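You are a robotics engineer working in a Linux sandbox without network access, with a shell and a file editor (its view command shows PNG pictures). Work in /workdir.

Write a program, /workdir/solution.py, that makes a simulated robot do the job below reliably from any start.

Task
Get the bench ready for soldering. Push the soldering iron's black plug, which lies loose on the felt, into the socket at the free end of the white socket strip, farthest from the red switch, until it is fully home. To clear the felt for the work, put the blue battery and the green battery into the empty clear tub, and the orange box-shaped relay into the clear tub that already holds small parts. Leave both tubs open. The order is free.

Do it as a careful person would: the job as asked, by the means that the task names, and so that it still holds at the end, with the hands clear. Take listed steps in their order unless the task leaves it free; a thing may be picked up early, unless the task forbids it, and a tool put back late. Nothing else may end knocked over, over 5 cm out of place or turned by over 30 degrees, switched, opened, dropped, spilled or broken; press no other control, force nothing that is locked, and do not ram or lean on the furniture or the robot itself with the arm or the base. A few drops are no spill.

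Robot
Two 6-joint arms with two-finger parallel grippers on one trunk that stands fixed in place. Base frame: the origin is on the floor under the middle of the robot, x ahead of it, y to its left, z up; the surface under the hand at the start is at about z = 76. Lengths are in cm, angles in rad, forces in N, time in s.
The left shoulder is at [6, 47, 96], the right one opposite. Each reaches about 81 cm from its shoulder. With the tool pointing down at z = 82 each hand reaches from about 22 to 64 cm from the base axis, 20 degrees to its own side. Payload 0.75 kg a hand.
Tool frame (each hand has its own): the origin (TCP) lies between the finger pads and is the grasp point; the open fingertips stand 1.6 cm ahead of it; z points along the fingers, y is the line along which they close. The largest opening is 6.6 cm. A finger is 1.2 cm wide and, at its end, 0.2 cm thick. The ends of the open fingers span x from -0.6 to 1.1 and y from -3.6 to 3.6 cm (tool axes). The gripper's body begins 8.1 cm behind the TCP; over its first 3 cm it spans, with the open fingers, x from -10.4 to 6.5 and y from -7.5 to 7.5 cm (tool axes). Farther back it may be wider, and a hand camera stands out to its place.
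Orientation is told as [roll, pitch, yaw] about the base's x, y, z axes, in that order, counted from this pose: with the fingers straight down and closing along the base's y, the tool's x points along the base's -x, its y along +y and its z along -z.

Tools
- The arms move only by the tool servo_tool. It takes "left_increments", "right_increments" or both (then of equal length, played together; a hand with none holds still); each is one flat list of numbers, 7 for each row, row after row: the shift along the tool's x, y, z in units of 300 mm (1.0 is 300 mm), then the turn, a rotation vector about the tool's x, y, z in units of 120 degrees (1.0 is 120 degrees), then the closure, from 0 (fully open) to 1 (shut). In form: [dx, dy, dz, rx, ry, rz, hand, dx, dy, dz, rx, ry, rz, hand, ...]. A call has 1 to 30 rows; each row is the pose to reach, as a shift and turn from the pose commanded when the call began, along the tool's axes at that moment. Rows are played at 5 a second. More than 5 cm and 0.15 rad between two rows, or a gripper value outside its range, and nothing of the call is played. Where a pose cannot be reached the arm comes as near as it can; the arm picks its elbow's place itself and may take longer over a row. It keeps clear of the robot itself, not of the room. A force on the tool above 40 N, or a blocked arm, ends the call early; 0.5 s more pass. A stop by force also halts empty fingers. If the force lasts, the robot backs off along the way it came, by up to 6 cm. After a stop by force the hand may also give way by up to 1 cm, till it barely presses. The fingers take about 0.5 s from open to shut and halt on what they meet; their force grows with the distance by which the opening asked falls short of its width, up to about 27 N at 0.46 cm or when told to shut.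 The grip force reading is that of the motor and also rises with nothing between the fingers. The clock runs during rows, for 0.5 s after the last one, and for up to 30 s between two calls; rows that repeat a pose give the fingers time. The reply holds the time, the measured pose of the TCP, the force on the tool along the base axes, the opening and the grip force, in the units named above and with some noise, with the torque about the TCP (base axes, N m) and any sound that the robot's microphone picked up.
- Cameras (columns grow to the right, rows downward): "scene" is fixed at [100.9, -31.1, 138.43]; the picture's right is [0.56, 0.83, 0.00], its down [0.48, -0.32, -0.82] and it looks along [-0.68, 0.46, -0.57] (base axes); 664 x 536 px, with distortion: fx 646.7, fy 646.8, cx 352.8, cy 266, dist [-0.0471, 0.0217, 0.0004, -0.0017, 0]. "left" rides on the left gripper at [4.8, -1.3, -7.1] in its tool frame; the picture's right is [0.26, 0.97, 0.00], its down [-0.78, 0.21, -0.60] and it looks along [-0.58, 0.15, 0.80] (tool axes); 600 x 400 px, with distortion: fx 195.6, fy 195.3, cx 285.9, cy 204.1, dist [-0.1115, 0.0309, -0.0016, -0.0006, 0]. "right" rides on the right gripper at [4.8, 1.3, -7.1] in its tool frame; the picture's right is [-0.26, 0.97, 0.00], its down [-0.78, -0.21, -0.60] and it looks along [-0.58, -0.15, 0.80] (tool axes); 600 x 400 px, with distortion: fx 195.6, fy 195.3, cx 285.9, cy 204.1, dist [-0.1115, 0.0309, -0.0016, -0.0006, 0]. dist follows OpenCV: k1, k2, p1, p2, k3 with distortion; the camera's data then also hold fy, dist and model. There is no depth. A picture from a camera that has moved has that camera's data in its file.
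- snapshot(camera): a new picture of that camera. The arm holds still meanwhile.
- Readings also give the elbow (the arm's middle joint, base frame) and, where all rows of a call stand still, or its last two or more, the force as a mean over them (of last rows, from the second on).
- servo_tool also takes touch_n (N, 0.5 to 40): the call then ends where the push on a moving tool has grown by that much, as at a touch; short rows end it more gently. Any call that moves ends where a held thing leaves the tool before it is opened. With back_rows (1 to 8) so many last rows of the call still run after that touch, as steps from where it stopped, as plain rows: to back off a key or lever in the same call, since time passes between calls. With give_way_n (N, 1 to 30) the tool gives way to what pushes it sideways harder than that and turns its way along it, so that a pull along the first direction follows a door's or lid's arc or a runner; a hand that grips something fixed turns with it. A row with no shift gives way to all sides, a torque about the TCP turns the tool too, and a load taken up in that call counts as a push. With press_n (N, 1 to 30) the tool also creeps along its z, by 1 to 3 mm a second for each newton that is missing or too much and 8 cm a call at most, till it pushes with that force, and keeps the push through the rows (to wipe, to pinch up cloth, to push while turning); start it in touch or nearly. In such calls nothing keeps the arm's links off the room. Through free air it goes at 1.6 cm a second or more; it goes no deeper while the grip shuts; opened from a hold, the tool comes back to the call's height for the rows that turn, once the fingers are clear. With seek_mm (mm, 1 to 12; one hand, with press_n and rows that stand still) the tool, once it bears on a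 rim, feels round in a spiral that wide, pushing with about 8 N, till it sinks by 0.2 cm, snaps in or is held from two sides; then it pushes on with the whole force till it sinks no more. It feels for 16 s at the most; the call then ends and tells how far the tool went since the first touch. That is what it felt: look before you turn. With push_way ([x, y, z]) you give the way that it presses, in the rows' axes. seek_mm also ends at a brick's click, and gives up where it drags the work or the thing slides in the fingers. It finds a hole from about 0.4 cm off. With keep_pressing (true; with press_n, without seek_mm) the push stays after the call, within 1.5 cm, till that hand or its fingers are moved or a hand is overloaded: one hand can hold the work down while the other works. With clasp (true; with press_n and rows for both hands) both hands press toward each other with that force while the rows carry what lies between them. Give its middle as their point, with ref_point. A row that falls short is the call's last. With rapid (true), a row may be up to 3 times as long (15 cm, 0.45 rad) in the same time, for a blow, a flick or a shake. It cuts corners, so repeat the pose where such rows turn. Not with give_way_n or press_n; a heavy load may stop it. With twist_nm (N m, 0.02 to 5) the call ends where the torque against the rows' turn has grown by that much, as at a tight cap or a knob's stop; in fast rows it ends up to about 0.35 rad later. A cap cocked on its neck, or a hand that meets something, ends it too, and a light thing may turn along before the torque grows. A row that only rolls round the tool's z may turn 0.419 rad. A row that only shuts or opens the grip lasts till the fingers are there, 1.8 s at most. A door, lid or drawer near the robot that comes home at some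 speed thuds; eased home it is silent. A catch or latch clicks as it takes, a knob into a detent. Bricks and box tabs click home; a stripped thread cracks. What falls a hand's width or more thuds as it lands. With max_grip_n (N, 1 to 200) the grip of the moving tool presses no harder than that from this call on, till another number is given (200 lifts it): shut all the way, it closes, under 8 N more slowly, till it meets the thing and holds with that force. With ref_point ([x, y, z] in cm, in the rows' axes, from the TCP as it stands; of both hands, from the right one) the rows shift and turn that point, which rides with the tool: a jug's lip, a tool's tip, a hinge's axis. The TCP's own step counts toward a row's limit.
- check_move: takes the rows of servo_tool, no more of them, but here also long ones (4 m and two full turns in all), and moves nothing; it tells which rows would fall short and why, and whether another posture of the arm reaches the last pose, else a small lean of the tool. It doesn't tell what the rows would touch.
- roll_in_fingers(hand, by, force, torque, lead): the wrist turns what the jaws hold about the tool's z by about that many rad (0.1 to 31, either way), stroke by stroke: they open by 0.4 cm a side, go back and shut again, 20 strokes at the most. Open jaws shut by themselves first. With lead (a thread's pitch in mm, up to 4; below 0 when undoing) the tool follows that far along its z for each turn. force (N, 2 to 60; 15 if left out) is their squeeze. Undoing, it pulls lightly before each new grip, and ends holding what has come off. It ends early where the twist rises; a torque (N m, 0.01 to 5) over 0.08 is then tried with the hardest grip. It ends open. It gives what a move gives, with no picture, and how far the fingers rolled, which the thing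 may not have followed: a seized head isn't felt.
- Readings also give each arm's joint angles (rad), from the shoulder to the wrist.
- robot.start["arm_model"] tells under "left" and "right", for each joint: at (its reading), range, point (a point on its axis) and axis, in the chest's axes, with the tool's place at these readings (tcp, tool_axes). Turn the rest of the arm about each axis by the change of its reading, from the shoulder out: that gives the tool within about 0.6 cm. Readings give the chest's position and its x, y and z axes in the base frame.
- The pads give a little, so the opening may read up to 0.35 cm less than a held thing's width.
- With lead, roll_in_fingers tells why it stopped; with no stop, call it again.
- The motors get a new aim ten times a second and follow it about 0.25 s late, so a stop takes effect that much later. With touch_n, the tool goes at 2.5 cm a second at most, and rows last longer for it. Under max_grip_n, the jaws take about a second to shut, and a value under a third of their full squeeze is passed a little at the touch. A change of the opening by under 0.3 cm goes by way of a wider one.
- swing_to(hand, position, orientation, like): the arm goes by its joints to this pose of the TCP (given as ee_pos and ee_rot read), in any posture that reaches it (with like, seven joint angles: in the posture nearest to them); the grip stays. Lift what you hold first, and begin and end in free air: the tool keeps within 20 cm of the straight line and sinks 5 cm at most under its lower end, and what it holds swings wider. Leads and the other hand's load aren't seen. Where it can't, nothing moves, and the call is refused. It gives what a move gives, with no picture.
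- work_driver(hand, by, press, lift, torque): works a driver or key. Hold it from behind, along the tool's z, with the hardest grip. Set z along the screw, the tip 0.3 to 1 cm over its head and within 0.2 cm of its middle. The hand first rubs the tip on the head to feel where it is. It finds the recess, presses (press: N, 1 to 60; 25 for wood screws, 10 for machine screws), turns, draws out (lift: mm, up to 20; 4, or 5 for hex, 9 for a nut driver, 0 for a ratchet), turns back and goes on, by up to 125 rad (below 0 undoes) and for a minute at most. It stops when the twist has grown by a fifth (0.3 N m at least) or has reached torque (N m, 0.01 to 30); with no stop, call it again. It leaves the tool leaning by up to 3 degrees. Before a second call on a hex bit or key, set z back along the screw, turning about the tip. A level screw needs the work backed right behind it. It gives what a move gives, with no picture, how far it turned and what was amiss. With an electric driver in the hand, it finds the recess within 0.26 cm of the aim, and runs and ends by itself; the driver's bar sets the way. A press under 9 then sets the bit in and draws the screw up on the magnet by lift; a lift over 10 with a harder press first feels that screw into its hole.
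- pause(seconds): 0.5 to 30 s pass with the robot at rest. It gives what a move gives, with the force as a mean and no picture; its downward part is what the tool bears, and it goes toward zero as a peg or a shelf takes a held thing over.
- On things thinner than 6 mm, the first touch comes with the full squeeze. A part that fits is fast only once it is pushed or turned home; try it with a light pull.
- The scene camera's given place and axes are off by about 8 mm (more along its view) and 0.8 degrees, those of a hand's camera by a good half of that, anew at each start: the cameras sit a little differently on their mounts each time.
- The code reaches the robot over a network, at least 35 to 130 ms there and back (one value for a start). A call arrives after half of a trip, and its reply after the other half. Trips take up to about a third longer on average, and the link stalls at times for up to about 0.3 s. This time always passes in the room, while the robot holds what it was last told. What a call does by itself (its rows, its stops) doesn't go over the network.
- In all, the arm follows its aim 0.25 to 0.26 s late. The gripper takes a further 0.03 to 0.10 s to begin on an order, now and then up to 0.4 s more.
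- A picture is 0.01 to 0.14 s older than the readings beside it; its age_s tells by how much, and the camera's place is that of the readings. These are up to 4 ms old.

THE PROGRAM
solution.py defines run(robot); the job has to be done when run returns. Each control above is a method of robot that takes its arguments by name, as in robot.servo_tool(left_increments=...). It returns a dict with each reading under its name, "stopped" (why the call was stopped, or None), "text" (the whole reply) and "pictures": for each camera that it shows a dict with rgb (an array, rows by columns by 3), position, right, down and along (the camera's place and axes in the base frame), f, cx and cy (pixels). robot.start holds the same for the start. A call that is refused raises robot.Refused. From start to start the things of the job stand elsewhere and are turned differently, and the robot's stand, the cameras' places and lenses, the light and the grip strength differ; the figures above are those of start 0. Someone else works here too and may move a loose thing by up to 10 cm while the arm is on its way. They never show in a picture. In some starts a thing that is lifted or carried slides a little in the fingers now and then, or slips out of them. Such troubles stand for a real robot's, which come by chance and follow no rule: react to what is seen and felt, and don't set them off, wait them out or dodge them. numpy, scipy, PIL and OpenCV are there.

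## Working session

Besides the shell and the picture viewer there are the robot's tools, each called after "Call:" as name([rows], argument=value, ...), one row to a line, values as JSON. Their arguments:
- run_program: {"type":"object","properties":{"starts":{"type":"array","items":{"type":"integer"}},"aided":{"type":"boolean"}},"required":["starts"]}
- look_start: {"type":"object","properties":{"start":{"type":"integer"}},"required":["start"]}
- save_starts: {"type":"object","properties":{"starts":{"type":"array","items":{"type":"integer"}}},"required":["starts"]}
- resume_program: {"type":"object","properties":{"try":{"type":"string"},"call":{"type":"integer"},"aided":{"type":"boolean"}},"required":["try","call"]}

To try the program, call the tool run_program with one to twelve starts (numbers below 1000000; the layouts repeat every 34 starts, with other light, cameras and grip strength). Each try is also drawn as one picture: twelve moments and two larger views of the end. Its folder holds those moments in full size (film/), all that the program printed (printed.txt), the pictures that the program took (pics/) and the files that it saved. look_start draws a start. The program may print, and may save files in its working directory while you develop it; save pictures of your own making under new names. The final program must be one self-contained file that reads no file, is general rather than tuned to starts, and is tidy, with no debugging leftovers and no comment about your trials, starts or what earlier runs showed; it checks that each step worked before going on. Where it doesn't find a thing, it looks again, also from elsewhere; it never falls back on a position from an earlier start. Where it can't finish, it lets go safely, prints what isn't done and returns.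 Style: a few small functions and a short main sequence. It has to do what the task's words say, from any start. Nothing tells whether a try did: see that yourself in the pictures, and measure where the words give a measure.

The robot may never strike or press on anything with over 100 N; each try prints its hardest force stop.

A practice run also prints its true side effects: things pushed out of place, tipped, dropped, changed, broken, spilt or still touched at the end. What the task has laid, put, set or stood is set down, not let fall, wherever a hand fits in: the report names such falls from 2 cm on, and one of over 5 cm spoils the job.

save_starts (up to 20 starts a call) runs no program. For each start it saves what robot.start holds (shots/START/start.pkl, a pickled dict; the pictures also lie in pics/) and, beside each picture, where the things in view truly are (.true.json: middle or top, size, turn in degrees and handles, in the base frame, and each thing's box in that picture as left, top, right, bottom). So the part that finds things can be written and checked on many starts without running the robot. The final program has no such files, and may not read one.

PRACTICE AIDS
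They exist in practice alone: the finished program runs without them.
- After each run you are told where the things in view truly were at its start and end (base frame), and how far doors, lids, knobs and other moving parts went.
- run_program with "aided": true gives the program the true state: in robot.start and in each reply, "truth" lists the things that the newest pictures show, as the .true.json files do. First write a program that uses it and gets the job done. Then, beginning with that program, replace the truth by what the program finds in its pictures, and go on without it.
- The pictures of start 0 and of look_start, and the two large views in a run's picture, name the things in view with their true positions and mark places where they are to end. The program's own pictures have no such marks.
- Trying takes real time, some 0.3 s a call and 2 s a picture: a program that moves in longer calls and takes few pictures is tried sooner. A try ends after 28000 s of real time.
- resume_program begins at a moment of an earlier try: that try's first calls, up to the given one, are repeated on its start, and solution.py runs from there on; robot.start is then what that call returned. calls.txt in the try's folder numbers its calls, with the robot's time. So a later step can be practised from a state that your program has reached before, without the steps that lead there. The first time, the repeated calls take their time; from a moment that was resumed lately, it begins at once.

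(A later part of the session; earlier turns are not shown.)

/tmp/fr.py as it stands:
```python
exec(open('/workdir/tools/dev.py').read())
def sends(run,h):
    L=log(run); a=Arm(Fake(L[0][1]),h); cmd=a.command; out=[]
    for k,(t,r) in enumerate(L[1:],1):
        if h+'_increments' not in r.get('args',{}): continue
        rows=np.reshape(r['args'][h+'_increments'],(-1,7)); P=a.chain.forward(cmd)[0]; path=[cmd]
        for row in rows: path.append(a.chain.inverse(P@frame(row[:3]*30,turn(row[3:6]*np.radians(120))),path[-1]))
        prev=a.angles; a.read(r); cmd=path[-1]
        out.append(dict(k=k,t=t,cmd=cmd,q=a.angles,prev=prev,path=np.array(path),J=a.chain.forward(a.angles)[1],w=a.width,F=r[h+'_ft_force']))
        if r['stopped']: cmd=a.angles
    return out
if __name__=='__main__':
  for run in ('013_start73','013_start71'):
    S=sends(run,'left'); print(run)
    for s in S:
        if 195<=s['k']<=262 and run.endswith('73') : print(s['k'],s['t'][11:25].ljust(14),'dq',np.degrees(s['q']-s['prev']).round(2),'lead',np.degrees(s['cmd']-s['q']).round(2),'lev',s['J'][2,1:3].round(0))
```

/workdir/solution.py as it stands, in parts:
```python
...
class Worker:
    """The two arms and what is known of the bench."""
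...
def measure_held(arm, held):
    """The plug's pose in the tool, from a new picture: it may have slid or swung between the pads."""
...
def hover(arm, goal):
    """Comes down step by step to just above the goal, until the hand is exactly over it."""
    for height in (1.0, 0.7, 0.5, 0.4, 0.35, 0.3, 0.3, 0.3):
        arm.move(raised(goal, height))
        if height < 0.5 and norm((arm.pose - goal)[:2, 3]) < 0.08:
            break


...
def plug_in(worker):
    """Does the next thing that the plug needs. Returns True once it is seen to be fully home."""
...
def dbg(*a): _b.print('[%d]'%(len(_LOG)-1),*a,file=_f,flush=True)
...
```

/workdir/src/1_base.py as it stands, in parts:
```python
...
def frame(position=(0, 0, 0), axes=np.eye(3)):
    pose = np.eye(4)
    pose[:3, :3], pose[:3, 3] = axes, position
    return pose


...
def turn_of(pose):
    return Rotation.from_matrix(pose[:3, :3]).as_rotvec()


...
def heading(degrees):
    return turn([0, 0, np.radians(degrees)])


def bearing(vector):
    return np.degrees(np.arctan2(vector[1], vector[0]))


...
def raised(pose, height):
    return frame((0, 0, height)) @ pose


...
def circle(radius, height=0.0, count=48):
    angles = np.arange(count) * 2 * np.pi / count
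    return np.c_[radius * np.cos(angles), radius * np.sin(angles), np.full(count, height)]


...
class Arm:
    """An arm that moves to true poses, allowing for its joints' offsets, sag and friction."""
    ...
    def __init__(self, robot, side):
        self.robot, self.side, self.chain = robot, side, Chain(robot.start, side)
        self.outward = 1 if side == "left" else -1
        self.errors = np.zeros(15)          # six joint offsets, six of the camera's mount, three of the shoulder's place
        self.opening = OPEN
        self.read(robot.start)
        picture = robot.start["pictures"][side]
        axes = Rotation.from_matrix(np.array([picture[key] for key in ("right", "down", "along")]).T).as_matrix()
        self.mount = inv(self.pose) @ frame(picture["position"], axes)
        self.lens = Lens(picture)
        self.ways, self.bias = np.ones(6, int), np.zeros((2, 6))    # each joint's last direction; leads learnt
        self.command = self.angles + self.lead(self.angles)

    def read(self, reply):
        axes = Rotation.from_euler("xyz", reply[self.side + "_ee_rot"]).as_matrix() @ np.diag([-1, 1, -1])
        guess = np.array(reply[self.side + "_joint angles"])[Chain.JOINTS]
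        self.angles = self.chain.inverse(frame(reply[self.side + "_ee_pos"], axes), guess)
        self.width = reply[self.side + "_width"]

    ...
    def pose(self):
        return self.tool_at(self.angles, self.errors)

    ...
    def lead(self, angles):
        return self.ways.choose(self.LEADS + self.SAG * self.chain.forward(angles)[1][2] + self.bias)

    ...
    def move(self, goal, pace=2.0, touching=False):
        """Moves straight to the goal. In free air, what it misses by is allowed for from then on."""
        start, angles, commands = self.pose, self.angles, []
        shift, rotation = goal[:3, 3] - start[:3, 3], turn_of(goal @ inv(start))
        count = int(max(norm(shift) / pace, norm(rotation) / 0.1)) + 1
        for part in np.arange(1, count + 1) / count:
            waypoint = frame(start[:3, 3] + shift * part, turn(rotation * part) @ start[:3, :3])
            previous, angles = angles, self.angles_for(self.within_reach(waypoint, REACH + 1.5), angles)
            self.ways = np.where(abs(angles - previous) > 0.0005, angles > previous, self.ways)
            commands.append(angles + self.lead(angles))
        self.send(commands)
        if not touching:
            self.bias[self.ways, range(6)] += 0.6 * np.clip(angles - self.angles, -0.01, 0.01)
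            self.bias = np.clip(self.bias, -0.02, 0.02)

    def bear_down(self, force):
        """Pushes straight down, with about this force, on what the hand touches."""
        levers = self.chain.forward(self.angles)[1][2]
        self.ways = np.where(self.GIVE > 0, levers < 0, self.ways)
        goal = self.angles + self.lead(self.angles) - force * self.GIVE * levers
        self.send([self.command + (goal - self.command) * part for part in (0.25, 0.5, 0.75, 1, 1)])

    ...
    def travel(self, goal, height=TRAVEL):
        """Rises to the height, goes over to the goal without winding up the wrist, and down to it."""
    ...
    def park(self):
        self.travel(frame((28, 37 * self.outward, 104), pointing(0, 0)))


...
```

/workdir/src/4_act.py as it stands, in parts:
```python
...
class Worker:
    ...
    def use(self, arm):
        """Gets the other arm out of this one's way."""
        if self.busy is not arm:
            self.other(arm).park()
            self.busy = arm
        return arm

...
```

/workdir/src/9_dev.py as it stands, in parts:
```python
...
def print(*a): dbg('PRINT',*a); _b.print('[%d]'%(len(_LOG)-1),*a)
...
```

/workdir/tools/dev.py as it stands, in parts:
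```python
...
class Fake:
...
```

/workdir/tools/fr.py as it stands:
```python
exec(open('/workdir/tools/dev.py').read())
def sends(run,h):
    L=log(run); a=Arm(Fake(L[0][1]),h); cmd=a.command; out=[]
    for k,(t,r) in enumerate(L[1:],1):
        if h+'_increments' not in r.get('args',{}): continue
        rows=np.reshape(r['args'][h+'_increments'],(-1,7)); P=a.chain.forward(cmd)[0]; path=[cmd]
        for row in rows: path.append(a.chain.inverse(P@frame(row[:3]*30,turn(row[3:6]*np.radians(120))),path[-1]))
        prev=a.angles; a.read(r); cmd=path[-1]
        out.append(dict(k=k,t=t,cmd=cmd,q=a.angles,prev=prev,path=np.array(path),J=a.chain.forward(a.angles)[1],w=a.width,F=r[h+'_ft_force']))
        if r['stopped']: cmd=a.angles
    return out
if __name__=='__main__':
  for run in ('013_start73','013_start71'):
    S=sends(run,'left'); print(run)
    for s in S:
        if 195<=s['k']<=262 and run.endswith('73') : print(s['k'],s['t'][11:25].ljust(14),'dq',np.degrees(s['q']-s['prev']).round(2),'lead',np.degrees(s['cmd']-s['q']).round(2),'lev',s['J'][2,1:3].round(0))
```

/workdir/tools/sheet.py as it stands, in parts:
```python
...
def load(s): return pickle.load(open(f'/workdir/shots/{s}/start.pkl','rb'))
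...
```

```bash
cd /workdir && sed 's/  */ /g; s/\[ /[/g; s/ \]/]/g' runs/015_start71/dbg.txt | cut -c1-170; python - <<'E'
import pickle
L=pickle.load(open('/workdir/runs/015_start71/log.pkl','rb'))
for k,(t,r) in enumerate(L):
    if 'seek_mm' in r.get('args',{}): print(k,r['time_s']-L[k-1][1]['time_s'],r['left_ft_force'],r['text'].split('chest axes')[1][50:])
E
```

```text
[1] mv [64.74 18.82 83.96] err [0.46 -0.3 1.18] [-1. -0.7 -0.] F [25.9, -12.5, -4.5] w 3.4
[2] same [-0.01 -0.1 0.18 -0.03 -0.2 0.06] [0. 0.02 0.03] [-0.02 -2.96 1.35 -0.9 -0.81 0.37]
[3] same [-0.01 -0.04 0.05 0.01 -0.02 -0.01] [-0.01 0.01 0.01] [-0.01 -2.92 1.29 -0.9 -0.79 0.38]
[4] same [-0.01 0. -0.03 0.01 0.02 -0.02] [0.01 0.01 0.01] [-0. -2.92 1.32 -0.91 -0.82 0.4]
[5] same [-0.01 -0.03 0.01 0.01 0.02 -0.01] [0. 0.01 0.02] [0.01 -2.9 1.31 -0.92 -0.83 0.42]
[6] mv [64.74 18.82 83.76] err [0.42 -0.39 1.] [-0.9 -1.2 0.1] F [6.4, -2.5, 5.0] w 3.4
[7] same [-0. -0.02 0.17 0.2 -0.09 -0.17] [-0.06 -0.01 -0.08] [0.04 -0.23 1.09 -0.47 -0.26 0.18]
[8] same [-0.02 0.12 -0.01 0.34 0.02 -0.15] [-0.04 -0.03 -0.13] [0.06 -0.35 1.1 -0.81 -0.28 0.33]
[9] same [-0. 0.05 -0.08 -0.01 0.15 0.] [-0.01 0.01 -0.03] [0.07 -0.4 1.19 -0.8 -0.43 0.33]
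[10] same [0. 0.02 0.01 0. -0.02 -0.] [-0. 0. -0.02] [0.07 -0.42 1.18 -0.8 -0.41 0.33]
[11] fit_plug 1 [65.13 18.44 81.43] y-0.2 t1.1 0.98 zaxis [-0.45 1.02] c [65.92 18.47 83.53] TRUE [([66.1, 18.6, 83.6], 89.0, 2)]
[12] mv hover [64.83 18.77 84.01] err [-0. -0.14 0.14] [-0.2 0.4 -0.2] F [-11.1, 5.3, 3.3] w 3.4
[13] mv hover [64.83 18.77 83.71] err [-0.02 -0.13 0.26] [-0.2 0.3 -0.2] F [1.8, -1.4, 5.0] w 3.4
[14] mv hover [64.83 18.77 83.51] err [0.14 -0.11 0.28] [-0.4 -0.4 -0.] F [6.2, -3.8, 5.0] w 3.4
[15] mv hover [64.83 18.77 83.41] err [-0. 0.11 -0.05] [0.1 0.1 0.2] F [6.0, -2.6, 4.4] w 3.4
[16] mv hover [64.83 18.77 83.36] err [-0.02 -0.04 -0.03] [-0.1 -0. -0.1] F [-2.8, 1.6, 3.2] w 3.4
[17] SEEK (0.15, 0) [-0.25 0.08 -1.13] stopped in row 3 (left hand): it sank and bears again, or is held from two sides; the commanded pose is now the measured one time_s
[18] fit_plug 1 [64.72 18.86 78.87] y0.3 t2.3 0.9 zaxis [-1.7 1.61] c [65.46 18.92 80.99] TRUE [([65.7, 19.0, 81.0], 90.0, 3)]
[19] same [0.01 0.01 -0.02 -0.01 0.01 0.02] [-1.1, 1.7, 0.2]
[20] mv [64.83 18.77 84.41] err [-0.21 0.15 -2.32] [-0.7 -2. 0.6] F [16.5, -7.7, -24.0] w 3.4
[21] mv [64.83 18.77 84.41] err [-0.21 0.15 -2.1] [-0.6 -2.3 0.4] F [14.0, -6.7, -23.5] w 3.4
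[22] mv [64.83 18.77 84.41] err [0.31 -0.07 0.8] [-1.8 -4.3 0.7] F [-3.3, 1.4, -8.5] w 3.4
[23] mv [64.83 18.77 84.41] err [-0.13 -0.08 -0.3] [-0. 0.4 -0.1] F [-26.2, 11.4, 1.2] w 3.4
[24] mv [64.83 18.77 84.41] err [0.02 0.06 -0.12] [0.4 0.2 0.3] F [-4.2, 1.8, -9.9] w 3.4
[25] fit_plug 1 [64.79 18.94 81.27] y0.1 t5.0 1.0 zaxis [4.85 -1.1] c [65.77 18.9 83.3] TRUE [([65.9, 19.0, 83.3], 90.0, 5)]
[26] mv hover [64.54 18.96 83.94] err [-0.43 0.2 -0.55] [0.6 0.9 -0.4] F [25.8, -11.3, -7.2] w 3.4
[27] mv hover [64.54 18.96 83.64] err [-0.18 0.15 -0.28] [0.2 -0. 0.2] F [-19.4, 10.0, 3.8] w 3.4
[28] mv hover [64.54 18.96 83.44] err [-0.01 0.02 -0.21] [0.1 0.2 0.1] F [-21.6, 9.7, 2.0] w 3.4
[29] mv hover [64.54 18.96 83.34] err [-0.26 0.1 -0.36] [0.1 0.6 0.1] F [22.6, -12.3, -7.8] w 3.4
[30] mv hover [64.54 18.96 83.29] err [-0.02 -0.03 0.06] [-0.1 0. -0.] F [-3.7, 2.1, -8.4] w 3.4
[31] SEEK (0, 0.15) [0.75 -0.59 -0.07] None time_s: 369.3 | left_ee_pos: [65.56, 18.5, 82.91] | left_ee_rot: [0.084, -0.766, -0.546] | left_ft_force: [-13.2, 8.3, 13.6] |
[32] fit_plug 1 [65.75 18.33 79.9] y-1.0 t3.5 1.0 zaxis [-3.4 0.86] c [66.42 18.35 82.04] TRUE [([66.6, 18.5, 82.1], 89.0, 4)]
[33] same [0. 0.01 -0.11 0.01 0.21 -0.02] [-13.2, 8.3, 13.6]
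[34] mv [64.54 18.96 84.34] err [0.56 -0.54 -1.43] [-2.2 -5.1 -0.1] F [0.6, 1.0, 6.9] w 3.4
[35] mv [64.54 18.96 84.34] err [0.54 -0.54 -1.43] [-2.2 -5. -0.1] F [0.6, -1.2, 6.4] w 3.4
[36] mv [64.54 18.96 84.34] err [0.53 -0.54 -1.42] [-2.2 -5. -0.1] F [1.9, -0.7, 6.1] w 3.4
[37] mv [64.54 18.96 84.34] err [-0.45 0.12 -1.52] [0.8 1.4 -0.2] F [-4.3, 2.7, -0.4] w 3.4
[38] mv [64.54 18.96 84.34] err [-0.52 0.15 -1.44] [0.9 1.8 -0.1] F [-11.4, 4.9, -0.5] w 3.4
[39] fit_plug 1 [62.62 20.51 80.45] y-0.4 t11.0 0.45 zaxis [3.37 -10.37] c [63.54 20.12 82.47] TRUE [([65.1, 19.3, 82.2], 88.0, 18)]
[39] fit_plug 1 [64.59 19.04 80.01] y0.4 t17.9 0.94 zaxis [-16.52 6.23] c [64.75 19.27 82.24] TRUE [([65.1, 19.3, 82.2], 88.0, 18)]
[40] mv hover [64.83 18.41 83.85] err [-1.65 1.11 -1.22] [0.7 0.9 0.6] F [13.7, -5.9, 0.9] w 3.4
[41] mv hover [64.83 18.41 83.55] err [-1.84 1.14 -0.95] [0.8 1. 0.2] F [26.4, -11.1, 7.8] w 3.38
[42] mv hover [64.83 18.41 83.35] err [-1.98 0.8 -0.63] [0.4 1.1 0.] F [-30.3, 15.0, -1.1] w 3.38
[43] mv hover [64.83 18.41 83.25] err [-1.73 0.63 -0.39] [0.2 0.7 -0.1] F [-11.5, 6.3, 1.3] w 3.38
[44] mv hover [64.83 18.41 83.2] err [-1.78 0.67 -0.58] [0.2 0.5 -0.2] F [26.9, -15.3, 8.1] w 3.38
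[45] mv hover [64.83 18.41 83.15] err [-1.77 0.67 -0.52] [0.1 0.6 0.1] F [-13.5, 4.6, 1.7] w 3.38
[46] mv hover [64.83 18.41 83.15] err [-1.69 0.75 -0.48] [0.4 0.3 0.1] F [-7.4, 2.6, 1.9] w 3.38
[47] mv hover [64.83 18.41 83.15] err [-1.69 0.79 -0.48] [0.4 0.4 0.] F [-24.4, 9.7, 0.0] w 3.38
[48] SEEK (-0.2, -0.2) [-1.16 0.79 -0.31] stopped in row 3 (left hand): the force on the tool passed its limit at 40 N (the readings are from after the stop); the command
[49] fit_plug 1 [63.06 20.27 80.15] y1.0 t14.9 0.53 zaxis [-4.11 -14.12] c [63.7 19.77 82.24] TRUE [([64.2, 19.6, 82.2], 83.0, 45)]
[49] fit_plug 1 [63.89 19.26 79.97] y1.9 t20.5 0.54 zaxis [-18.39 7.98] c [63.98 19.58 82.2] TRUE [([64.2, 19.6, 82.2], 83.0, 45)]
[49] fit_plug 1 [63.08 20.2 80.06] y-0.7 t13.4 0.42 zaxis [-3.12 -12.93] c [63.76 19.71 82.14] TRUE [([64.2, 19.6, 82.2], 83.0, 45)]
[49] fit_plug 1 [63.13 19.96 80.03] y1.1 t8.9 0.39 zaxis [-2.29 -8.58] c [63.85 19.67 82.14] TRUE [([64.2, 19.6, 82.2], 83.0, 45)]
[49] fit_plug 1 [63.28 19.26 80.83] y3.0 t23.5 0.35 zaxis [-19.35 12.21] c [63.33 19.75 83.03] TRUE [([64.2, 19.6, 82.2], 83.0, 45)]
[49] fit_plug 1 [61.17 19.67 80.54] y3.8 t34.6 0.3 zaxis [32.5 -2.15] c [63.02 19.64 81.81] TRUE [([64.2, 19.6, 82.2], 83.0, 45)]
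[49] fit_plug 1 [64.31 19.35 78.63] y0.7 t6.1 0.6 zaxis [-5.99 -0.94] c [64.88 19.33 80.8] TRUE [([64.2, 19.6, 82.2], 83.0, 45)]
[49] fit_plug 1 [64.75 19.1 80.03] y6.9 t43.2 0.76 zaxis [-37.65 11.1] c [63.97 19.58 82.08] TRUE [([64.2, 19.6, 82.2], 83.0, 45)]
[49] fit_plug 1 [63.1 20.21 79.97] y-0.5 t13.9 0.41 zaxis [-1.99 -13.6] c [63.82 19.7 82.03] TRUE [([64.2, 19.6, 82.2], 83.0, 45)]
[49] fit_plug 1 [63.59 19.46 79.53] y1.2 t6.3 0.44 zaxis [1.38 -6.13] c [64.44 19.25 81.6] TRUE [([64.2, 19.6, 82.2], 83.0, 45)]
[49] fit_plug 1 [64.21 20.25 80.48] y2.1 t20.2 0.37 zaxis [-17.59 -9.01] c [64.32 19.94 82.7] TRUE [([64.2, 19.6, 82.2], 83.0, 45)]
[49] fit_plug 1 [61.92 20.59 80.3] y5.0 t31.6 0.2 zaxis [23.65 -18.44] c [63.51 19.98 81.76] TRUE [([64.2, 19.6, 82.2], 83.0, 45)]
[49] fit_plug 1 [63.85 20.82 80.53] y-0.4 t25.4 0.46 zaxis [-9.44 -22.7] c [64.29 19.99 82.57] TRUE [([64.2, 19.6, 82.2], 83.0, 45)]
[49] fit_plug 1 [63.68 19.24 80.33] y1.1 t10.5 0.32 zaxis [-8.06 6.58] c [64.18 19.49 82.5] TRUE [([64.2, 19.6, 82.2], 83.0, 45)]
[49] fit_plug 1 [62.76 19.79 80.69] y0.8 t17.0 0.13 zaxis [6.47 -15.42] c [63.8 19.24 82.61] TRUE [([64.2, 19.6, 82.2], 83.0, 45)]
[49] fit_plug 1 [63.67 19.8 79.42] y1.3 t14.0 0.35 zaxis [0.39 -13.88] c [64.48 19.31 81.46] TRUE [([64.2, 19.6, 82.2], 83.0, 45)]
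[49] fit_plug 1 [63.24 20.02 79.63] y4.1 t18.5 0.35 zaxis [6.73 -16.84] c [64.28 19.46 81.54] TRUE [([64.2, 19.6, 82.2], 83.0, 45)]
[49] fit_plug 1 [63.24 20.41 79.72] y0.1 t26.5 0.36 zaxis [4.92 -25.1] c [64.22 19.49 81.53] TRUE [([64.2, 19.6, 82.2], 83.0, 45)]
[49] fit_plug 1 [64.8 19.03 80.16] y7.3 t46.1 0.74 zaxis [-39.3 12.72] c [63.94 19.57 82.16] TRUE [([64.2, 19.6, 82.2], 83.0, 45)]
[49] fit_plug 1 [64.8 19.06 80.16] y7.8 t46.3 0.75 zaxis [-39.63 12.04] c [63.93 19.58 82.16] TRUE [([64.2, 19.6, 82.2], 83.0, 45)]
[49] fit_plug 1 [63.16 19.79 79.13] y1.5 t9.9 0.56 zaxis [8.92 -4.08] c [64.27 19.66 81.07] TRUE [([64.2, 19.6, 82.2], 83.0, 45)]
[49] fit_plug 1 [63.2 19.66 79.55] y1.0 t1.6 0.58 zaxis [1.63 -0.05] c [64.06 19.68 81.63] TRUE [([64.2, 19.6, 82.2], 83.0, 45)]
[49] fit_plug 1 [64.1 19.2 80.3] y4.3 t31.7 0.55 zaxis [-28.05 10.88] c [63.77 19.65 82.48] TRUE [([64.2, 19.6, 82.2], 83.0, 45)]
[49] fit_plug 1 [63.1 20.22 80.14] y-1.0 t14.4 0.43 zaxis [-4.7 -13.47] c [63.72 19.71 82.23] TRUE [([64.2, 19.6, 82.2], 83.0, 45)]
[49] fit_plug 1 [64.39 19.59 79.59] y2.0 t29.6 0.45 zaxis [-28.25 1.82] c [64.05 19.68 81.81] TRUE [([64.2, 19.6, 82.2], 83.0, 45)]
[49] fit_plug 1 [64.46 19.68 79.5] y2.6 t29.2 0.56 zaxis [-27.91 -1.07] c [64.14 19.68 81.73] TRUE [([64.2, 19.6, 82.2], 83.0, 45)]
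[49] fit_plug 1 [64.37 19.55 79.63] y1.2 t30.1 0.52 zaxis [-28.49 3.43] c [64.02 19.68 81.85] TRUE [([64.2, 19.6, 82.2], 83.0, 45)]
[50] same [0. 0.02 -0.1 -0. 0.08 0.] [-17.9, 8.3, -1.5]
[51] mv [64.83 18.41 84.25] err [-1.16 0.87 -1.63] [0.2 -2.2 0.8] F [29.0, -12.5, -3.6] w 3.4
[52] mv [64.83 18.41 84.25] err [-1.18 0.88 -1.6] [0.1 -2.1 0.9] F [19.9, -8.6, -4.3] w 3.4
[53] mv [64.83 18.41 84.25] err [-1.17 0.88 -1.62] [0.1 -2.1 0.9] F [14.5, -6.9, -5.6] w 3.4
[54] mv [64.83 18.41 84.25] err [-2.23 0.98 -1.27] [0.6 1.8 0.1] F [-9.4, 4.5, -8.5] w 3.4
[55] mv [64.83 18.41 84.25] err [-1.83 0.84 -1.] [0.2 0.7 0.1] F [22.8, -11.4, -4.5] w 3.4
17 12.200000000000045 [-1.1, 1.7, 0.2] 0.0, 1.0]]
stopped in row 3 (left hand): it sank and bears again, or is held from two sides; the commanded pose is now the measured one
31 19.600000000000023 [-13.2, 8.3, 13.6] 0.0, 1.0]]
48 7.600000000000023 [-17.9, 8.3, -1.5] 0]]
stops so far: 1, the hardest at 40 N
stopped in row 3 (left hand): the force on the tool passed its limit at 40 N (the readings are from after the stop); the commanded pose is now the measured one
```

```bash
cd /workdir
cat > /tmp/f5.py <<'E'
exec(open('/workdir/tools/fr.py').read().split("if __name__")[0])
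import pickle
for s in range(0,34,3):
    st=pickle.load(open('/workdir/shots/%d/start.pkl'%s,'rb')); print(s,[ (st[h+'_ee_pos'],st[h+'_ee_rot']) for h in ('left','right')])
for run in ('014_start71','014_start73','014_start70','014_start74'):
  for h in ('left','right'):
    S=sends(run,h); k0=min([s['k'] for s in S if 'push_home' in s['t']]+[999]); S=[s for s in S if s['k']<k0 and not any(x in s['t'] for x in ('lower','bear','grip'))]
    a=Arm(Fake(log(run)[0][1]),h); out=[]
    for j in range(6):
        for w in (0,1):
            v=[np.degrees(s['cmd']-s['q']-(a.LEADS+a.SAG*s['J'][2])[w])[j] for s in S[-60:] if (s['q']-s['prev'])[j]*(2*w-1)>0.003 and (s['path'][-1]-s['path'][max(0,len(s['path'])-4)])[j]*(2*w-1)>0]
            out.append('%5.2f±%.2f'%(np.median(v),1.48*np.median(abs(v-np.median(v)))) if v else '    -     ')
    print(run,h[0],' '.join(out))
E
python /tmp/f5.py
```

```text
0 [([36.38, 20.81, 102.39], [0.007, 0.007, 0.0]), ([27.86, -8.06, 106.97], [-0.011, 0.006, 0.002])]
3 [([31.45, 16.34, 109.81], [0.011, 0.009, 0.0]), ([31.93, -15.31, 106.84], [-0.009, 0.007, 0.0])]
6 [([32.67, 13.75, 100.24], [0.011, 0.005, 0.0]), ([33.29, -12.1, 100.16], [-0.011, 0.007, 0.002])]
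9 [([37.68, 18.17, 100.16], [0.009, 0.009, -0.002]), ([34.42, -8.32, 100.14], [-0.012, 0.007, 0.002])]
12 [([30.52, 18.02, 107.72], [0.01, 0.007, -0.002]), ([27.43, -9.47, 107.31], [-0.009, 0.005, 0.002])]
15 [([32.09, 14.99, 103.23], [0.009, 0.007, 0.0]), ([28.53, -5.25, 106.56], [-0.01, 0.007, 0.002])]
18 [([36.8, 19.87, 103.1], [0.009, 0.011, 0.0]), ([28.05, -7.34, 106.48], [-0.012, 0.007, 0.002])]
21 [([31.64, 15.98, 105.87], [0.008, 0.007, 0.0]), ([28.08, -7.02, 104.67], [-0.011, 0.007, 0.0])]
24 [([30.04, 18.88, 113.04], [0.009, 0.005, -0.002]), ([27.89, -7.95, 106.25], [-0.011, 0.005, 0.002])]
27 [([31.33, 16.64, 110.08], [0.009, 0.007, 0.0]), ([27.65, -8.69, 107.69], [-0.009, 0.006, 0.003])]
30 [([26.12, 12.69, 108.0], [0.01, 0.007, 0.0]), ([33.31, -11.95, 100.19], [-0.007, 0.009, 0.002])]
33 [([36.77, 19.94, 100.23], [0.009, 0.009, -0.002]), ([27.65, -8.84, 105.44], [-0.01, 0.001, 0.0])]
014_start71 l  0.19±0.10  0.14±0.14  0.38±0.15  0.30±0.32  0.95±0.73  1.10±0.57 -0.64±0.36 -0.62±0.70 -0.12±0.42 -0.14±0.37  0.41±0.32  0.35±0.29
014_start71 r  0.25±0.09  0.22±0.06  0.42±0.24  0.52±0.21  0.67±0.37  0.63±0.29 -0.15±0.25 -0.05±0.28  0.12±0.17  0.06±0.35  0.44±0.28  0.28±0.16
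014_start73 l  0.11±0.06  0.12±0.09  0.41±0.11  0.46±0.17  1.36±0.22  0.97±0.36 -0.16±0.24 -0.25±0.25 -0.28±0.34 -0.45±0.26  0.25±0.29  0.29±0.22
014_start73 r  0.27±0.13  0.19±0.05  0.34±0.25  0.28±0.33  1.04±0.72  0.83±0.41 -0.32±0.16 -0.36±0.23  0.10±0.41 -0.37±0.35  0.38±0.33  0.45±0.16
014_start70 l  0.06±0.07 -0.01±0.12  0.46±0.20  0.33±0.08  1.06±0.29  1.20±0.26 -0.77±0.36 -0.78±0.71 -0.04±0.19 -0.15±0.31  0.37±0.68  0.32±0.35
014_start70 r  0.26±0.13  0.16±0.09  0.51±0.25  0.44±0.24  0.52±0.42  0.62±0.24 -0.55±0.30 -0.51±0.23  0.13±0.11 -0.01±0.45  0.42±0.33  0.55±0.45
014_start74 l  0.03±0.12  0.02±0.08  0.73±0.11  0.41±0.15  1.08±0.42  0.83±0.30 -0.36±0.54 -0.23±0.26 -0.19±0.27 -0.25±0.29  0.21±0.42 -0.08±0.42
014_start74 r  0.13±0.19  0.14±0.09  0.42±0.34  0.34±0.11  0.75±0.59  0.85±0.37 -0.37±0.23 -0.22±0.21 -0.20±0.22  0.05±0.58  0.24±0.19  0.37±0.10
```

```bash
cd /workdir && python - <<'E'
p='src/1_base.py'; s=open(p).read()
s=s.replace("self.command = self.angles + self.lead(self.angles)\n","self.command = self.angles - np.radians([0, 0.3, 0.35, 0, 0, 0])     # at rest, the arm hangs a little\n",1)
s=s.replace('''            self.bias[self.ways, range(6)] += 0.6 * np.clip(angles - self.angles, -0.01, 0.01)
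            self.bias = np.clip(self.bias, -0.02, 0.02)
''','''            gains = np.where([1 - self.ways, self.ways], 0.5, 0.2)
            self.bias = np.clip(self.bias + gains * np.clip(angles - self.angles, -0.015, 0.015), -0.04, 0.04)
''')
open(p,'w').write(s)
E
cat > exp/e8.py <<'E'
def insert(arm,seat,held):
    arm.travel(raised(seat, 2) @ inv(held))
    for n in range(9):
        arm.move(raised(seat, 1.4) @ inv(held))
        held = measure_held(arm, held)
        goal = seat @ inv(held)
        hover(arm, goal); e0=(arm.pose@held-seat)[:3,3]; Rr=heading(-bearing(-arm.pose[:3,0]))
        arm.move(raised(goal,-0.1),pace=0.25,touching=True); e1=(arm.pose@held-seat)[:3,3]
        arm.move(raised(goal,-0.9),pace=0.3,touching=True); e2=(arm.pose@held-seat)[:3,3]; w=0; es=[]
        if e2[2]>-0.3:
            for off in circle(0.2,count=4)@Rr:
                arm.move(frame(off)@raised(goal,-0.9),touching=True); w+=1; es.append(Rr@(arm.pose@held-seat)[:3,3])
                if es[-1][2]<-0.3: break
        h2=measure_held(arm,held)
        dbg('POKE',n,Rr@e0,Rr@e1,Rr@e2,'HIT' if e2[2]<=-0.3 else 'wig%d %s'%(w,'HIT' if es[-1][2]<-0.3 else 'miss'),*es,'piv %.1f'%np.degrees(norm(turn_of(inv(held)@h2))))
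        held=h2
        if n==8 and (arm.pose@held-seat)[2,3]<-.3: arm.bear_down(10); return
        for i in range(3):
            arm.move(raised(goal, 0.8+i*.6), touching=True)
            if arm.pose[2,3]>goal[2,3]+.3: break
    raise SystemExit
def _exp(robot):
    worker=Worker(robot); worker.left.park()
    try: plug_in(worker)
    except SystemExit: pass
_run=_exp
E
cat src/[1-9]*.py exp/e8.py > solution.py
```

```text
(no output)
```

Call:
run_program(starts=[71,73,70,74], aided=true)

```text
start 71: the program crashed; ended at 124 s after 77 calls; force stops 0; side effects: none; picture: runs/016_start71/film.png
truly, at the start (base frame, cm): soldering iron plug middle [45.9, -2.4, 78.1], turned 77.0 degrees; socket middle [65.0, 19.0, 79.6], turned 90.0 degrees; penlight battery middle [34.1, 1.0, 76.7], turned -17.0 degrees; lidded spare tub middle [33.8, 13.7, 78.7], turned -158.0 degrees; penlight battery middle [52.4, 22.8, 76.7], turned 142.0 degrees; orange power relay middle [41.2, -34.2, 77.0], turned 103.0 degrees; clear parts tub middle [49.0, -11.0, 78.8], turned 90.0 degrees; black capacitor middle [47.3, -13.3, 77.0], turned -145.0 degrees; blue relay middle [49.1, -11.1, 78.3], turned -128.0 degrees; small yellow transformer middle [46.4, -10.1, 77.0], turned 55.0 degrees; black transistor middle [49.0, -13.8, 76.6], turned 140.0 degrees; dark purple capacitor middle [48.1, -10.8, 77.0], turned 140.0 degrees; pale yellow disc capacitor middle [48.5, -8.9, 77.6], turned 109.0 degrees; dark green capacitor middle [47.1, -8.5, 77.0], turned 90.0 degrees; grey box fuse middle [50.2, -14.0, 76.6], turned 70.0 degrees; long black capacitor middle [49.9, -11.5, 77.0], turned 142.0 degrees
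truly, at the end (base frame, cm): soldering iron plug middle [47.1, -5.5, 78.1], turned 90.0 degrees; socket middle [65.0, 19.0, 79.6], turned 90.0 degrees; penlight battery middle [34.1, 1.0, 76.7], turned -17.0 degrees; lidded spare tub middle [33.8, 13.7, 78.7], turned -158.0 degrees; penlight battery middle [52.4, 22.8, 76.7], turned 142.0 degrees; orange power relay middle [41.2, -34.2, 77.0], turned 103.0 degrees; clear parts tub middle [49.1, -11.0, 78.8], turned 89.0 degrees; dark green capacitor middle [47.2, -8.6, 77.0], turned 89.0 degrees; pale yellow disc capacitor middle [48.6, -8.9, 77.6], turned 108.0 degrees; dark grey inductor middle [48.8, -8.9, 76.9], turned 89.0 degrees; small yellow transformer middle [46.5, -10.2, 77.0], turned 54.0 degrees; red film capacitor middle [50.2, -8.2, 76.7], turned 159.0 degrees; blue relay middle [49.1, -11.1, 78.3], turned -129.0 degrees; dark purple capacitor middle [48.2, -10.9, 77.0], turned 139.0 degrees; long black capacitor middle [50.0, -11.5, 77.0], turned 141.0 degrees; small black capacitor middle [51.0, -11.9, 76.9], turned 85.0 degrees
truly, parts that move: fume fan vanes turns from 0 (shut) to 180 (open) degrees: -0 at the start, -0 to -0 on the way, -0 at the end; fume fan speed dial turns from 0 (shut) to 120 (open) degrees: 0 at the start, 0 to 0 on the way, 0 at the end; bottom right parts cabinet drawer slides from 0 (shut) to 125 (open) mm: 0 at the start, 0 to 0 on the way, 0 at the end; bench mains switch turns from -12 (shut) to 12 (open) degrees: -12 at the start, -12 to -12 on the way, -12 at the end; multimeter dial turns from 0 (shut) to 180 (open) degrees: 0 at the start, 0 to 0 on the way, 0 at the end; tweezers leg turns from 0 (shut) to 5 (open) degrees: -0 at the start, -0 to -0 on the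 way, -0 at the end
Traceback (most recent call last):
  File "solution.py", line 1314, in run
    try: _run(_R(robot))
         ~~~~^^^^^^^^^^^
  File "solution.py", line 1339, in _exp
    try: plug_in(worker)
         ~~~~~~~^^^^^^^^
  File "solution.py", line 1207, in plug_in
    insert(worker.left, seat, held)
    ~~~~~~^^^^^^^^^^^^^^^^^^^^^^^^^
  File "solution.py", line 1317, in insert
    arm.travel(raised(seat, 2) @ inv(held))
    ~~~~~~~~~~^^^^^^^^^^^^^^^^^^^^^^^^^^^^^
  File "solution.py", line 231, in travel
    self.move(over, pace=2.5)
    ~~~~~~~~~^^^^^^^^^^^^^^^^
  File "solution.py", line 1305, in _move
    _mv(s,goal,*a,**k); p=s.pose; r=_LOG[-1][1]
    ~~~^^^^^^^^^^^^^^^
  File "solution.py", line 202, in move
    self.send(commands)
    ~~~~~~~~~^^^^^^^^^^
  File "solution.py", line 190, in send
    raise Setback(f"the {self.side} arm was stopped: {reply['stopped']}")
<run_path>.Setback: the left arm was stopped: stopped in row 1 (left hand): the held thing left the tool; the commanded pose is now the measured one

start 73: the program ran to its end; ended at 223 s after 183 calls; force stops 0; side effects: none; picture: runs/016_start73/film.png
truly, at the start (base frame, cm): soldering iron plug middle [57.8, 7.0, 78.1], turned 124.0 degrees; socket middle [65.0, 19.0, 79.6], turned 90.0 degrees; penlight battery middle [47.1, 2.6, 76.7], turned -167.0 degrees; lidded spare tub middle [38.9, 21.2, 78.7], turned -12.0 degrees; penlight battery middle [51.2, 14.1, 76.7], turned 83.0 degrees; orange power relay middle [33.6, -23.3, 77.0], turned 54.0 degrees; clear parts tub middle [49.0, -11.0, 78.8], turned 90.0 degrees; small yellow transformer middle [46.4, -10.2, 77.0], turned 55.0 degrees; blue relay middle [49.1, -11.1, 78.3], turned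 -128.0 degrees; dark green capacitor middle [47.1, -8.5, 77.0], turned 90.0 degrees; black capacitor middle [47.3, -13.3, 77.0], turned -145.0 degrees; pale yellow disc capacitor middle [48.5, -8.9, 77.6], turned 109.0 degrees; dark purple capacitor middle [48.1, -10.8, 77.0], turned 140.0 degrees; fume fan vanes middle [44.0, 60.3, 102.5], turned to -0.0 degrees (shut 0.0, open 180.0); black transistor middle [49.0, -13.8, 76.6], turned 140.0 degrees; long black capacitor middle [49.9, -11.5, 77.0], turned 142.0 degrees
truly, at the end (base frame, cm): soldering iron plug middle [65.8, 19.1, 81.1], turned 90.0 degrees; socket middle [65.0, 19.0, 79.6], turned 90.0 degrees; penlight battery middle [47.1, 2.6, 76.7], turned -167.0 degrees; lidded spare tub middle [38.9, 21.2, 78.7], turned -12.0 degrees; penlight battery middle [51.2, 14.1, 76.7], turned 83.0 degrees; orange power relay middle [33.6, -23.3, 77.0], turned 54.0 degrees; clear parts tub middle [49.0, -11.0, 78.8], turned 90.0 degrees; fume fan plug middle [64.2, 36.6, 80.4], turned -90.0 degrees; insulating tape middle [72.0, 5.0, 76.9], turned 90.0 degrees; bench mains switch middle [65.0, 45.1, 79.7], turned to -12.0 degrees (shut -12.0, open 12.0); black test probe middle [81.5, 30.5, 76.5], turned 0.0 degrees; fume fan cord middle [52.9, 47.1, 77.0]; multimeter dial middle [84.0, 38.0, 79.5], turned to 0.0 degrees (shut 0.0, open 180.0); orange multimeter middle [83.5, 38.0, 78.1], turned 90.0 degrees; cross screwdriver middle [35.0, -45.0, 77.5], turned 90.0 degrees; solder wire reel middle [64.8, -8.7, 77.4], turned 70.0 degrees
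truly, parts that move: fume fan vanes turns from 0 (shut) to 180 (open) degrees: -0 at the start, -0 to -0 on the way, -0 at the end; fume fan speed dial turns from 0 (shut) to 120 (open) degrees: 0 at the start, 0 to 0 on the way, 0 at the end; tweezers leg turns from 0 (shut) to 5 (open) degrees: -0 at the start, -0 to -0 on the way, -0 at the end; bench mains switch turns from -12 (shut) to 12 (open) degrees: -12 at the start, -12 to -12 on the way, -12 at the end; multimeter dial turns from 0 (shut) to 180 (open) degrees: 0 at the start, 0 to 0 on the way, 0 at the end

start 70: the program ran to its end; ended at 235 s after 191 calls; force stops 0; side effects: none; picture: runs/016_start70/film.png
truly, at the start (base frame, cm): soldering iron plug middle [51.7, 0.8, 78.1], turned 35.0 degrees; socket middle [65.0, 14.0, 79.6], turned 90.0 degrees; penlight battery middle [34.2, 9.8, 76.7], turned 0.0 degrees; lidded spare tub middle [34.5, 21.2, 78.7], turned 117.0 degrees; penlight battery middle [56.2, 16.6, 76.7], turned -157.0 degrees; orange power relay middle [30.5, -31.3, 77.0], turned -86.0 degrees; clear parts tub middle [49.0, -16.0, 78.8], turned 90.0 degrees; small yellow transformer middle [46.4, -15.1, 77.0], turned 55.0 degrees; dark green capacitor middle [47.1, -13.5, 77.0], turned 90.0 degrees; pale yellow disc capacitor middle [48.5, -13.9, 77.6], turned 109.0 degrees; blue relay middle [49.1, -16.1, 78.3], turned -128.0 degrees; dark purple capacitor middle [48.1, -15.8, 77.0], turned 140.0 degrees; black capacitor middle [47.3, -18.3, 77.0], turned -145.0 degrees; long black capacitor middle [49.9, -16.5, 77.0], turned 142.0 degrees; black transistor middle [49.0, -18.8, 76.6], turned 140.0 degrees; grey box fuse middle [50.2, -19.0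, 76.6], turned 70.0 degrees
truly, at the end (base frame, cm): soldering iron plug middle [65.8, 14.0, 81.0], turned 90.0 degrees; socket middle [65.0, 14.0, 79.6], turned 90.0 degrees; penlight battery middle [34.2, 9.8, 76.7], turned 0.0 degrees; lidded spare tub middle [34.5, 21.2, 78.7], turned 117.0 degrees; penlight battery middle [56.2, 16.6, 76.7], turned -157.0 degrees; orange power relay middle [30.5, -31.3, 77.0], turned -86.0 degrees; clear parts tub middle [49.0, -16.0, 78.8], turned 90.0 degrees; fume fan plug middle [64.2, 31.6, 80.4], turned -90.0 degrees; insulating tape middle [71.6, -0.4, 76.9], turned 94.0 degrees; black test probe middle [81.5, 25.5, 76.5], turned 0.0 degrees; bench mains switch middle [65.0, 40.1, 79.7], turned to -12.0 degrees (shut -12.0, open 12.0); fume fan cord middle [52.8, 42.1, 77.0]; multimeter dial middle [84.0, 33.0, 79.5], turned to 0.0 degrees (shut 0.0, open 180.0); orange multimeter middle [83.5, 33.0, 78.1], turned 90.0 degrees; cross screwdriver middle [35.0, -50.0, 77.5], turned 90.0 degrees; solder wire reel middle [64.8, -13.7, 77.4], turned 70.0 degrees
truly, parts that move: fume fan vanes turns from 0 (shut) to 180 (open) degrees: -0 at the start, -0 to -0 on the way, -0 at the end; fume fan speed dial turns from 0 (shut) to 120 (open) degrees: 0 at the start, 0 to 0 on the way, 0 at the end; bottom right parts cabinet drawer slides from 0 (shut) to 125 (open) mm: 0 at the start, 0 to 0 on the way, 0 at the end; bench mains switch turns from -12 (shut) to 12 (open) degrees: -12 at the start, -12 to -12 on the way, -12 at the end; multimeter dial turns from 0 (shut) to 180 (open) degrees: 0 at the start, 0 to 0 on the way, 0 at the end; third third parts cabinet drawer slides from 0 (shut) to 125 (open) mm: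 0 at the start, 0 to 0 on the way, 0 at the end; tweezers leg turns from 0 (shut) to 5 (open) degrees: -0 at the start, -0 to -0 on the way, -0 at the end

start 74: the program crashed; ended at 219 s after 160 calls; force stops 0; side effects: none; picture: runs/016_start74/film.png
truly, at the start (base frame, cm): soldering iron plug middle [47.4, 5.5, 78.1], turned -153.0 degrees; socket middle [65.0, 14.0, 79.6], turned 90.0 degrees; penlight battery middle [32.8, -7.6, 76.7], turned -168.0 degrees; lidded spare tub middle [34.3, 16.4, 78.7], turned -116.0 degrees; penlight battery middle [47.0, 20.2, 76.7], turned -162.0 degrees; orange power relay middle [48.7, -38.6, 77.0], turned 179.0 degrees; clear parts tub middle [49.0, -16.0, 78.8], turned 90.0 degrees; small yellow transformer middle [46.4, -15.2, 77.0], turned 55.0 degrees; blue relay middle [49.1, -16.1, 78.3], turned -128.0 degrees; black capacitor middle [47.3, -18.3, 77.0], turned -145.0 degrees; pale yellow disc capacitor middle [48.5, -13.9, 77.6], turned 109.0 degrees; dark purple capacitor middle [48.1, -15.8, 77.0], turned 140.0 degrees; dark grey inductor middle [48.7, -13.8, 76.9], turned 90.0 degrees; long black capacitor middle [49.9, -16.5, 77.0], turned 142.0 degrees; red film capacitor middle [50.1, -13.1, 76.7], turned 160.0 degrees; black flux brush middle [56.9, -27.8, 76.4], turned 93.0 degrees
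truly, at the end (base frame, cm): soldering iron plug middle [48.4, 4.3, 77.7], turned -92.0 degrees; socket middle [65.0, 14.0, 79.6], turned 90.0 degrees; penlight battery middle [32.8, -7.6, 76.7], turned -168.0 degrees; lidded spare tub middle [36.4, 6.9, 78.7], turned -119.0 degrees; penlight battery middle [47.0, 20.2, 76.7], turned -162.0 degrees; orange power relay middle [48.7, -38.6, 77.0], turned 179.0 degrees; clear parts tub middle [49.0, -16.0, 78.8], turned 90.0 degrees; red film capacitor middle [50.1, -13.1, 76.7], turned 160.0 degrees; pale yellow disc capacitor middle [48.5, -13.9, 77.6], turned 109.0 degrees; dark grey inductor middle [48.7, -13.8, 76.9], turned 90.0 degrees; small yellow transformer middle [46.4, -15.2, 77.0], turned 55.0 degrees; dark purple capacitor middle [48.1, -15.8, 77.0], turned 140.0 degrees; blue relay middle [49.1, -16.1, 78.3], turned -128.0 degrees; long black capacitor middle [49.9, -16.5, 77.0], turned 142.0 degrees; black capacitor middle [47.3, -18.3, 77.0], turned -145.0 degrees; insulating tape middle [72.0, 0.0, 76.9], turned 90.0 degrees
truly, parts that move: fume fan vanes turns from 0 (shut) to 180 (open) degrees: -0 at the start, -0 to -0 on the way, -0 at the end; fume fan speed dial turns from 0 (shut) to 120 (open) degrees: 0 at the start, 0 to 0 on the way, 0 at the end; third right parts cabinet drawer slides from 0 (shut) to 125 (open) mm: 0 at the start, 0 to 0 on the way, 0 at the end; second right parts cabinet drawer slides from 0 (shut) to 125 (open) mm: 0 at the start, 0 to 0 on the way, 0 at the end; bottom right parts cabinet drawer slides from 0 (shut) to 125 (open) mm: 0 at the start, 0 to 0 on the way, 0 at the end; top right parts cabinet drawer slides from 0 (shut) to 125 (open) mm: 0 at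 the start, 0 to 0 on the way, 0 at the end; bench mains switch turns from -12 (shut) to 12 (open) degrees: -12 at the start, -12 to -12 on the way, -12 at the end; multimeter dial turns from 0 (shut) to 180 (open) degrees: 0 at the start, 0 to 0 on the way, 0 at the end
Traceback (most recent call last):
  File "solution.py", line 1314, in run
    try: _run(_R(robot))
         ~~~~^^^^^^^^^^^
  File "solution.py", line 1339, in _exp
    try: plug_in(worker)
         ~~~~~~~^^^^^^^^
  File "solution.py", line 1207, in plug_in
    insert(worker.left, seat, held)
    ~~~~~~^^^^^^^^^^^^^^^^^^^^^^^^^
  File "solution.py", line 1320, in insert
    held = measure_held(arm, held)
  File "solution.py", line 1138, in measure_held
    raise Setback("it does not sit in the fingers as it should")
<run_path>.Setback: it does not sit in the fingers as it should
```

```bash
cd /workdir && for r in runs/016*; do echo $r; grep POKE $r/dbg.txt | sed 's/  */ /g; s/\[ /[/g; s/ \]/]/g' | cut -c1-220; done
```

```text
runs/016_start70
[88] POKE 0 [-0.06 -0.01 0.48] [-0.15 0.03 -0.18] [0.06 -0.03 -0.35] HIT piv 2.9
[99] POKE 1 [0.01 0.02 0.42] [-0.05 -0.05 -0.21] [0.16 -0.08 -0.29] wig1 HIT [0.27 -0.07 -0.36] piv 10.5
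[113] POKE 2 [-0.07 0.08 0.17] [-0.07 0.03 -0.04] [0.01 -0.07 -0.37] HIT piv 1.9
[123] POKE 3 [0. 0.01 0.42] [-0.02 0.03 -0.14] [0.15 -0.07 -0.34] HIT piv 4.2
[133] POKE 4 [0.01 -0.05 0.33] [-0.09 0.07 -0.06] [0.05 -0.05 -0.43] HIT piv 2.2
[144] POKE 5 [-0.05 0.04 0.26] [-0.09 0.04 -0.1] [0.04 -0.08 -0.42] HIT piv 1.5
[161] POKE 6 [0.06 0.03 0.31] [0.12 -0.01 0.03] [0.35 -0.07 0.05] wig4 miss [0.52 -0.06 0.06] [0.55 -0.05 0.04] [0.39 -0.02 0.04] [0.3 -0.06 0.05] piv 0.4
[176] POKE 7 [0.05 0.02 0.35] [0.08 0.02 0.04] [0.39 -0.13 0.04] wig4 miss [0.49 -0.18 0.07] [0.56 -0.16 0.04] [0.52 -0.17 0.05] [0.41 -0.17 0.03] piv 1.2
[187] POKE 8 [-0. -0. 0.32] [0.03 -0.03 0.05] [0.12 -0.08 -0.35] HIT piv 4.2
runs/016_start71
runs/016_start73
[87] POKE 0 [0.03 -0. 0.4] [0.02 -0.04 -0.06] [0.05 0.01 -0.42] HIT piv 0.5
[97] POKE 1 [-0.02 -0.06 0.29] [-0.04 0. 0.06] [0.05 0. -0.39] HIT piv 0.6
[111] POKE 2 [-0.02 -0.05 0.38] [0.03 -0.11 0.] [0.28 -0. -0.01] wig4 miss [0.45 0.06 -0.01] [0.49 0.06 -0.01] [0.49 0.07 -0.02] [0.47 0.06 -0.03] piv 1.5
[125] POKE 3 [-0.04 -0.03 0.42] [0.1 -0.05 -0.] [0.31 -0.02 0.] wig4 miss [0.43 0.03 -0.01] [0.47 0.03 -0.02] [0.47 0.04 -0.02] [0.42 -0.04 0.02] piv 1.3
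[135] POKE 4 [-0.01 -0.05 0.28] [-0.02 -0.05 -0.08] [0.07 -0.02 -0.43] HIT piv 0.4
[145] POKE 5 [-0.06 0. 0.34] [-0.01 -0.03 -0.13] [0.12 -0.02 -0.38] HIT piv 2.3
[155] POKE 6 [0.02 0.01 0.39] [-0.07 0.1 -0.06] [0.13 -0.01 -0.46] HIT piv 2.4
[168] POKE 7 [-0.07 0.04 0.21] [0.01 -0.11 -0.07] [0.12 -0.03 -0.42] HIT piv 1.5
[179] POKE 8 [-0.05 -0.06 0.29] [-0.02 -0.09 0.] [0.09 0.02 -0.46] HIT piv 0.1
runs/016_start74
[93] POKE 0 [0.04 0.05 0.53] [0.07 -0.08 0.01] [0.23 -0.11 0.01] wig3 HIT [0.4 -0.14 0.03] [0.47 -0.14 0.02] [0.14 0.03 -0.38] piv 8.0
[103] POKE 1 [-0.03 -0.03 0.35] [-0.02 -0.04 -0.09] [0.2 -0.08 -0.31] HIT piv 8.6
[119] POKE 2 [0.03 0.02 0.26] [0.18 0.02 0.17] [0.35 0.02 0.01] wig4 miss [0.5 -0.07 0.04] [0.51 -0.07 0.02] [0.42 -0.07 0.03] [0.38 -0.07 0.05] piv 2.1
[129] POKE 3 [0.04 -0.05 0.42] [0.03 -0.14 0.04] [0.09 -0.06 -0.43] HIT piv 2.1
[145] POKE 4 [-0.05 0.04 0.21] [0.02 -0.04 -0.04] [0.24 -0.09 -0.01] wig3 HIT [0.53 -0.14 0.01] [0.28 0.04 -0.26] [0.22 0. -0.3] piv 15.3
```

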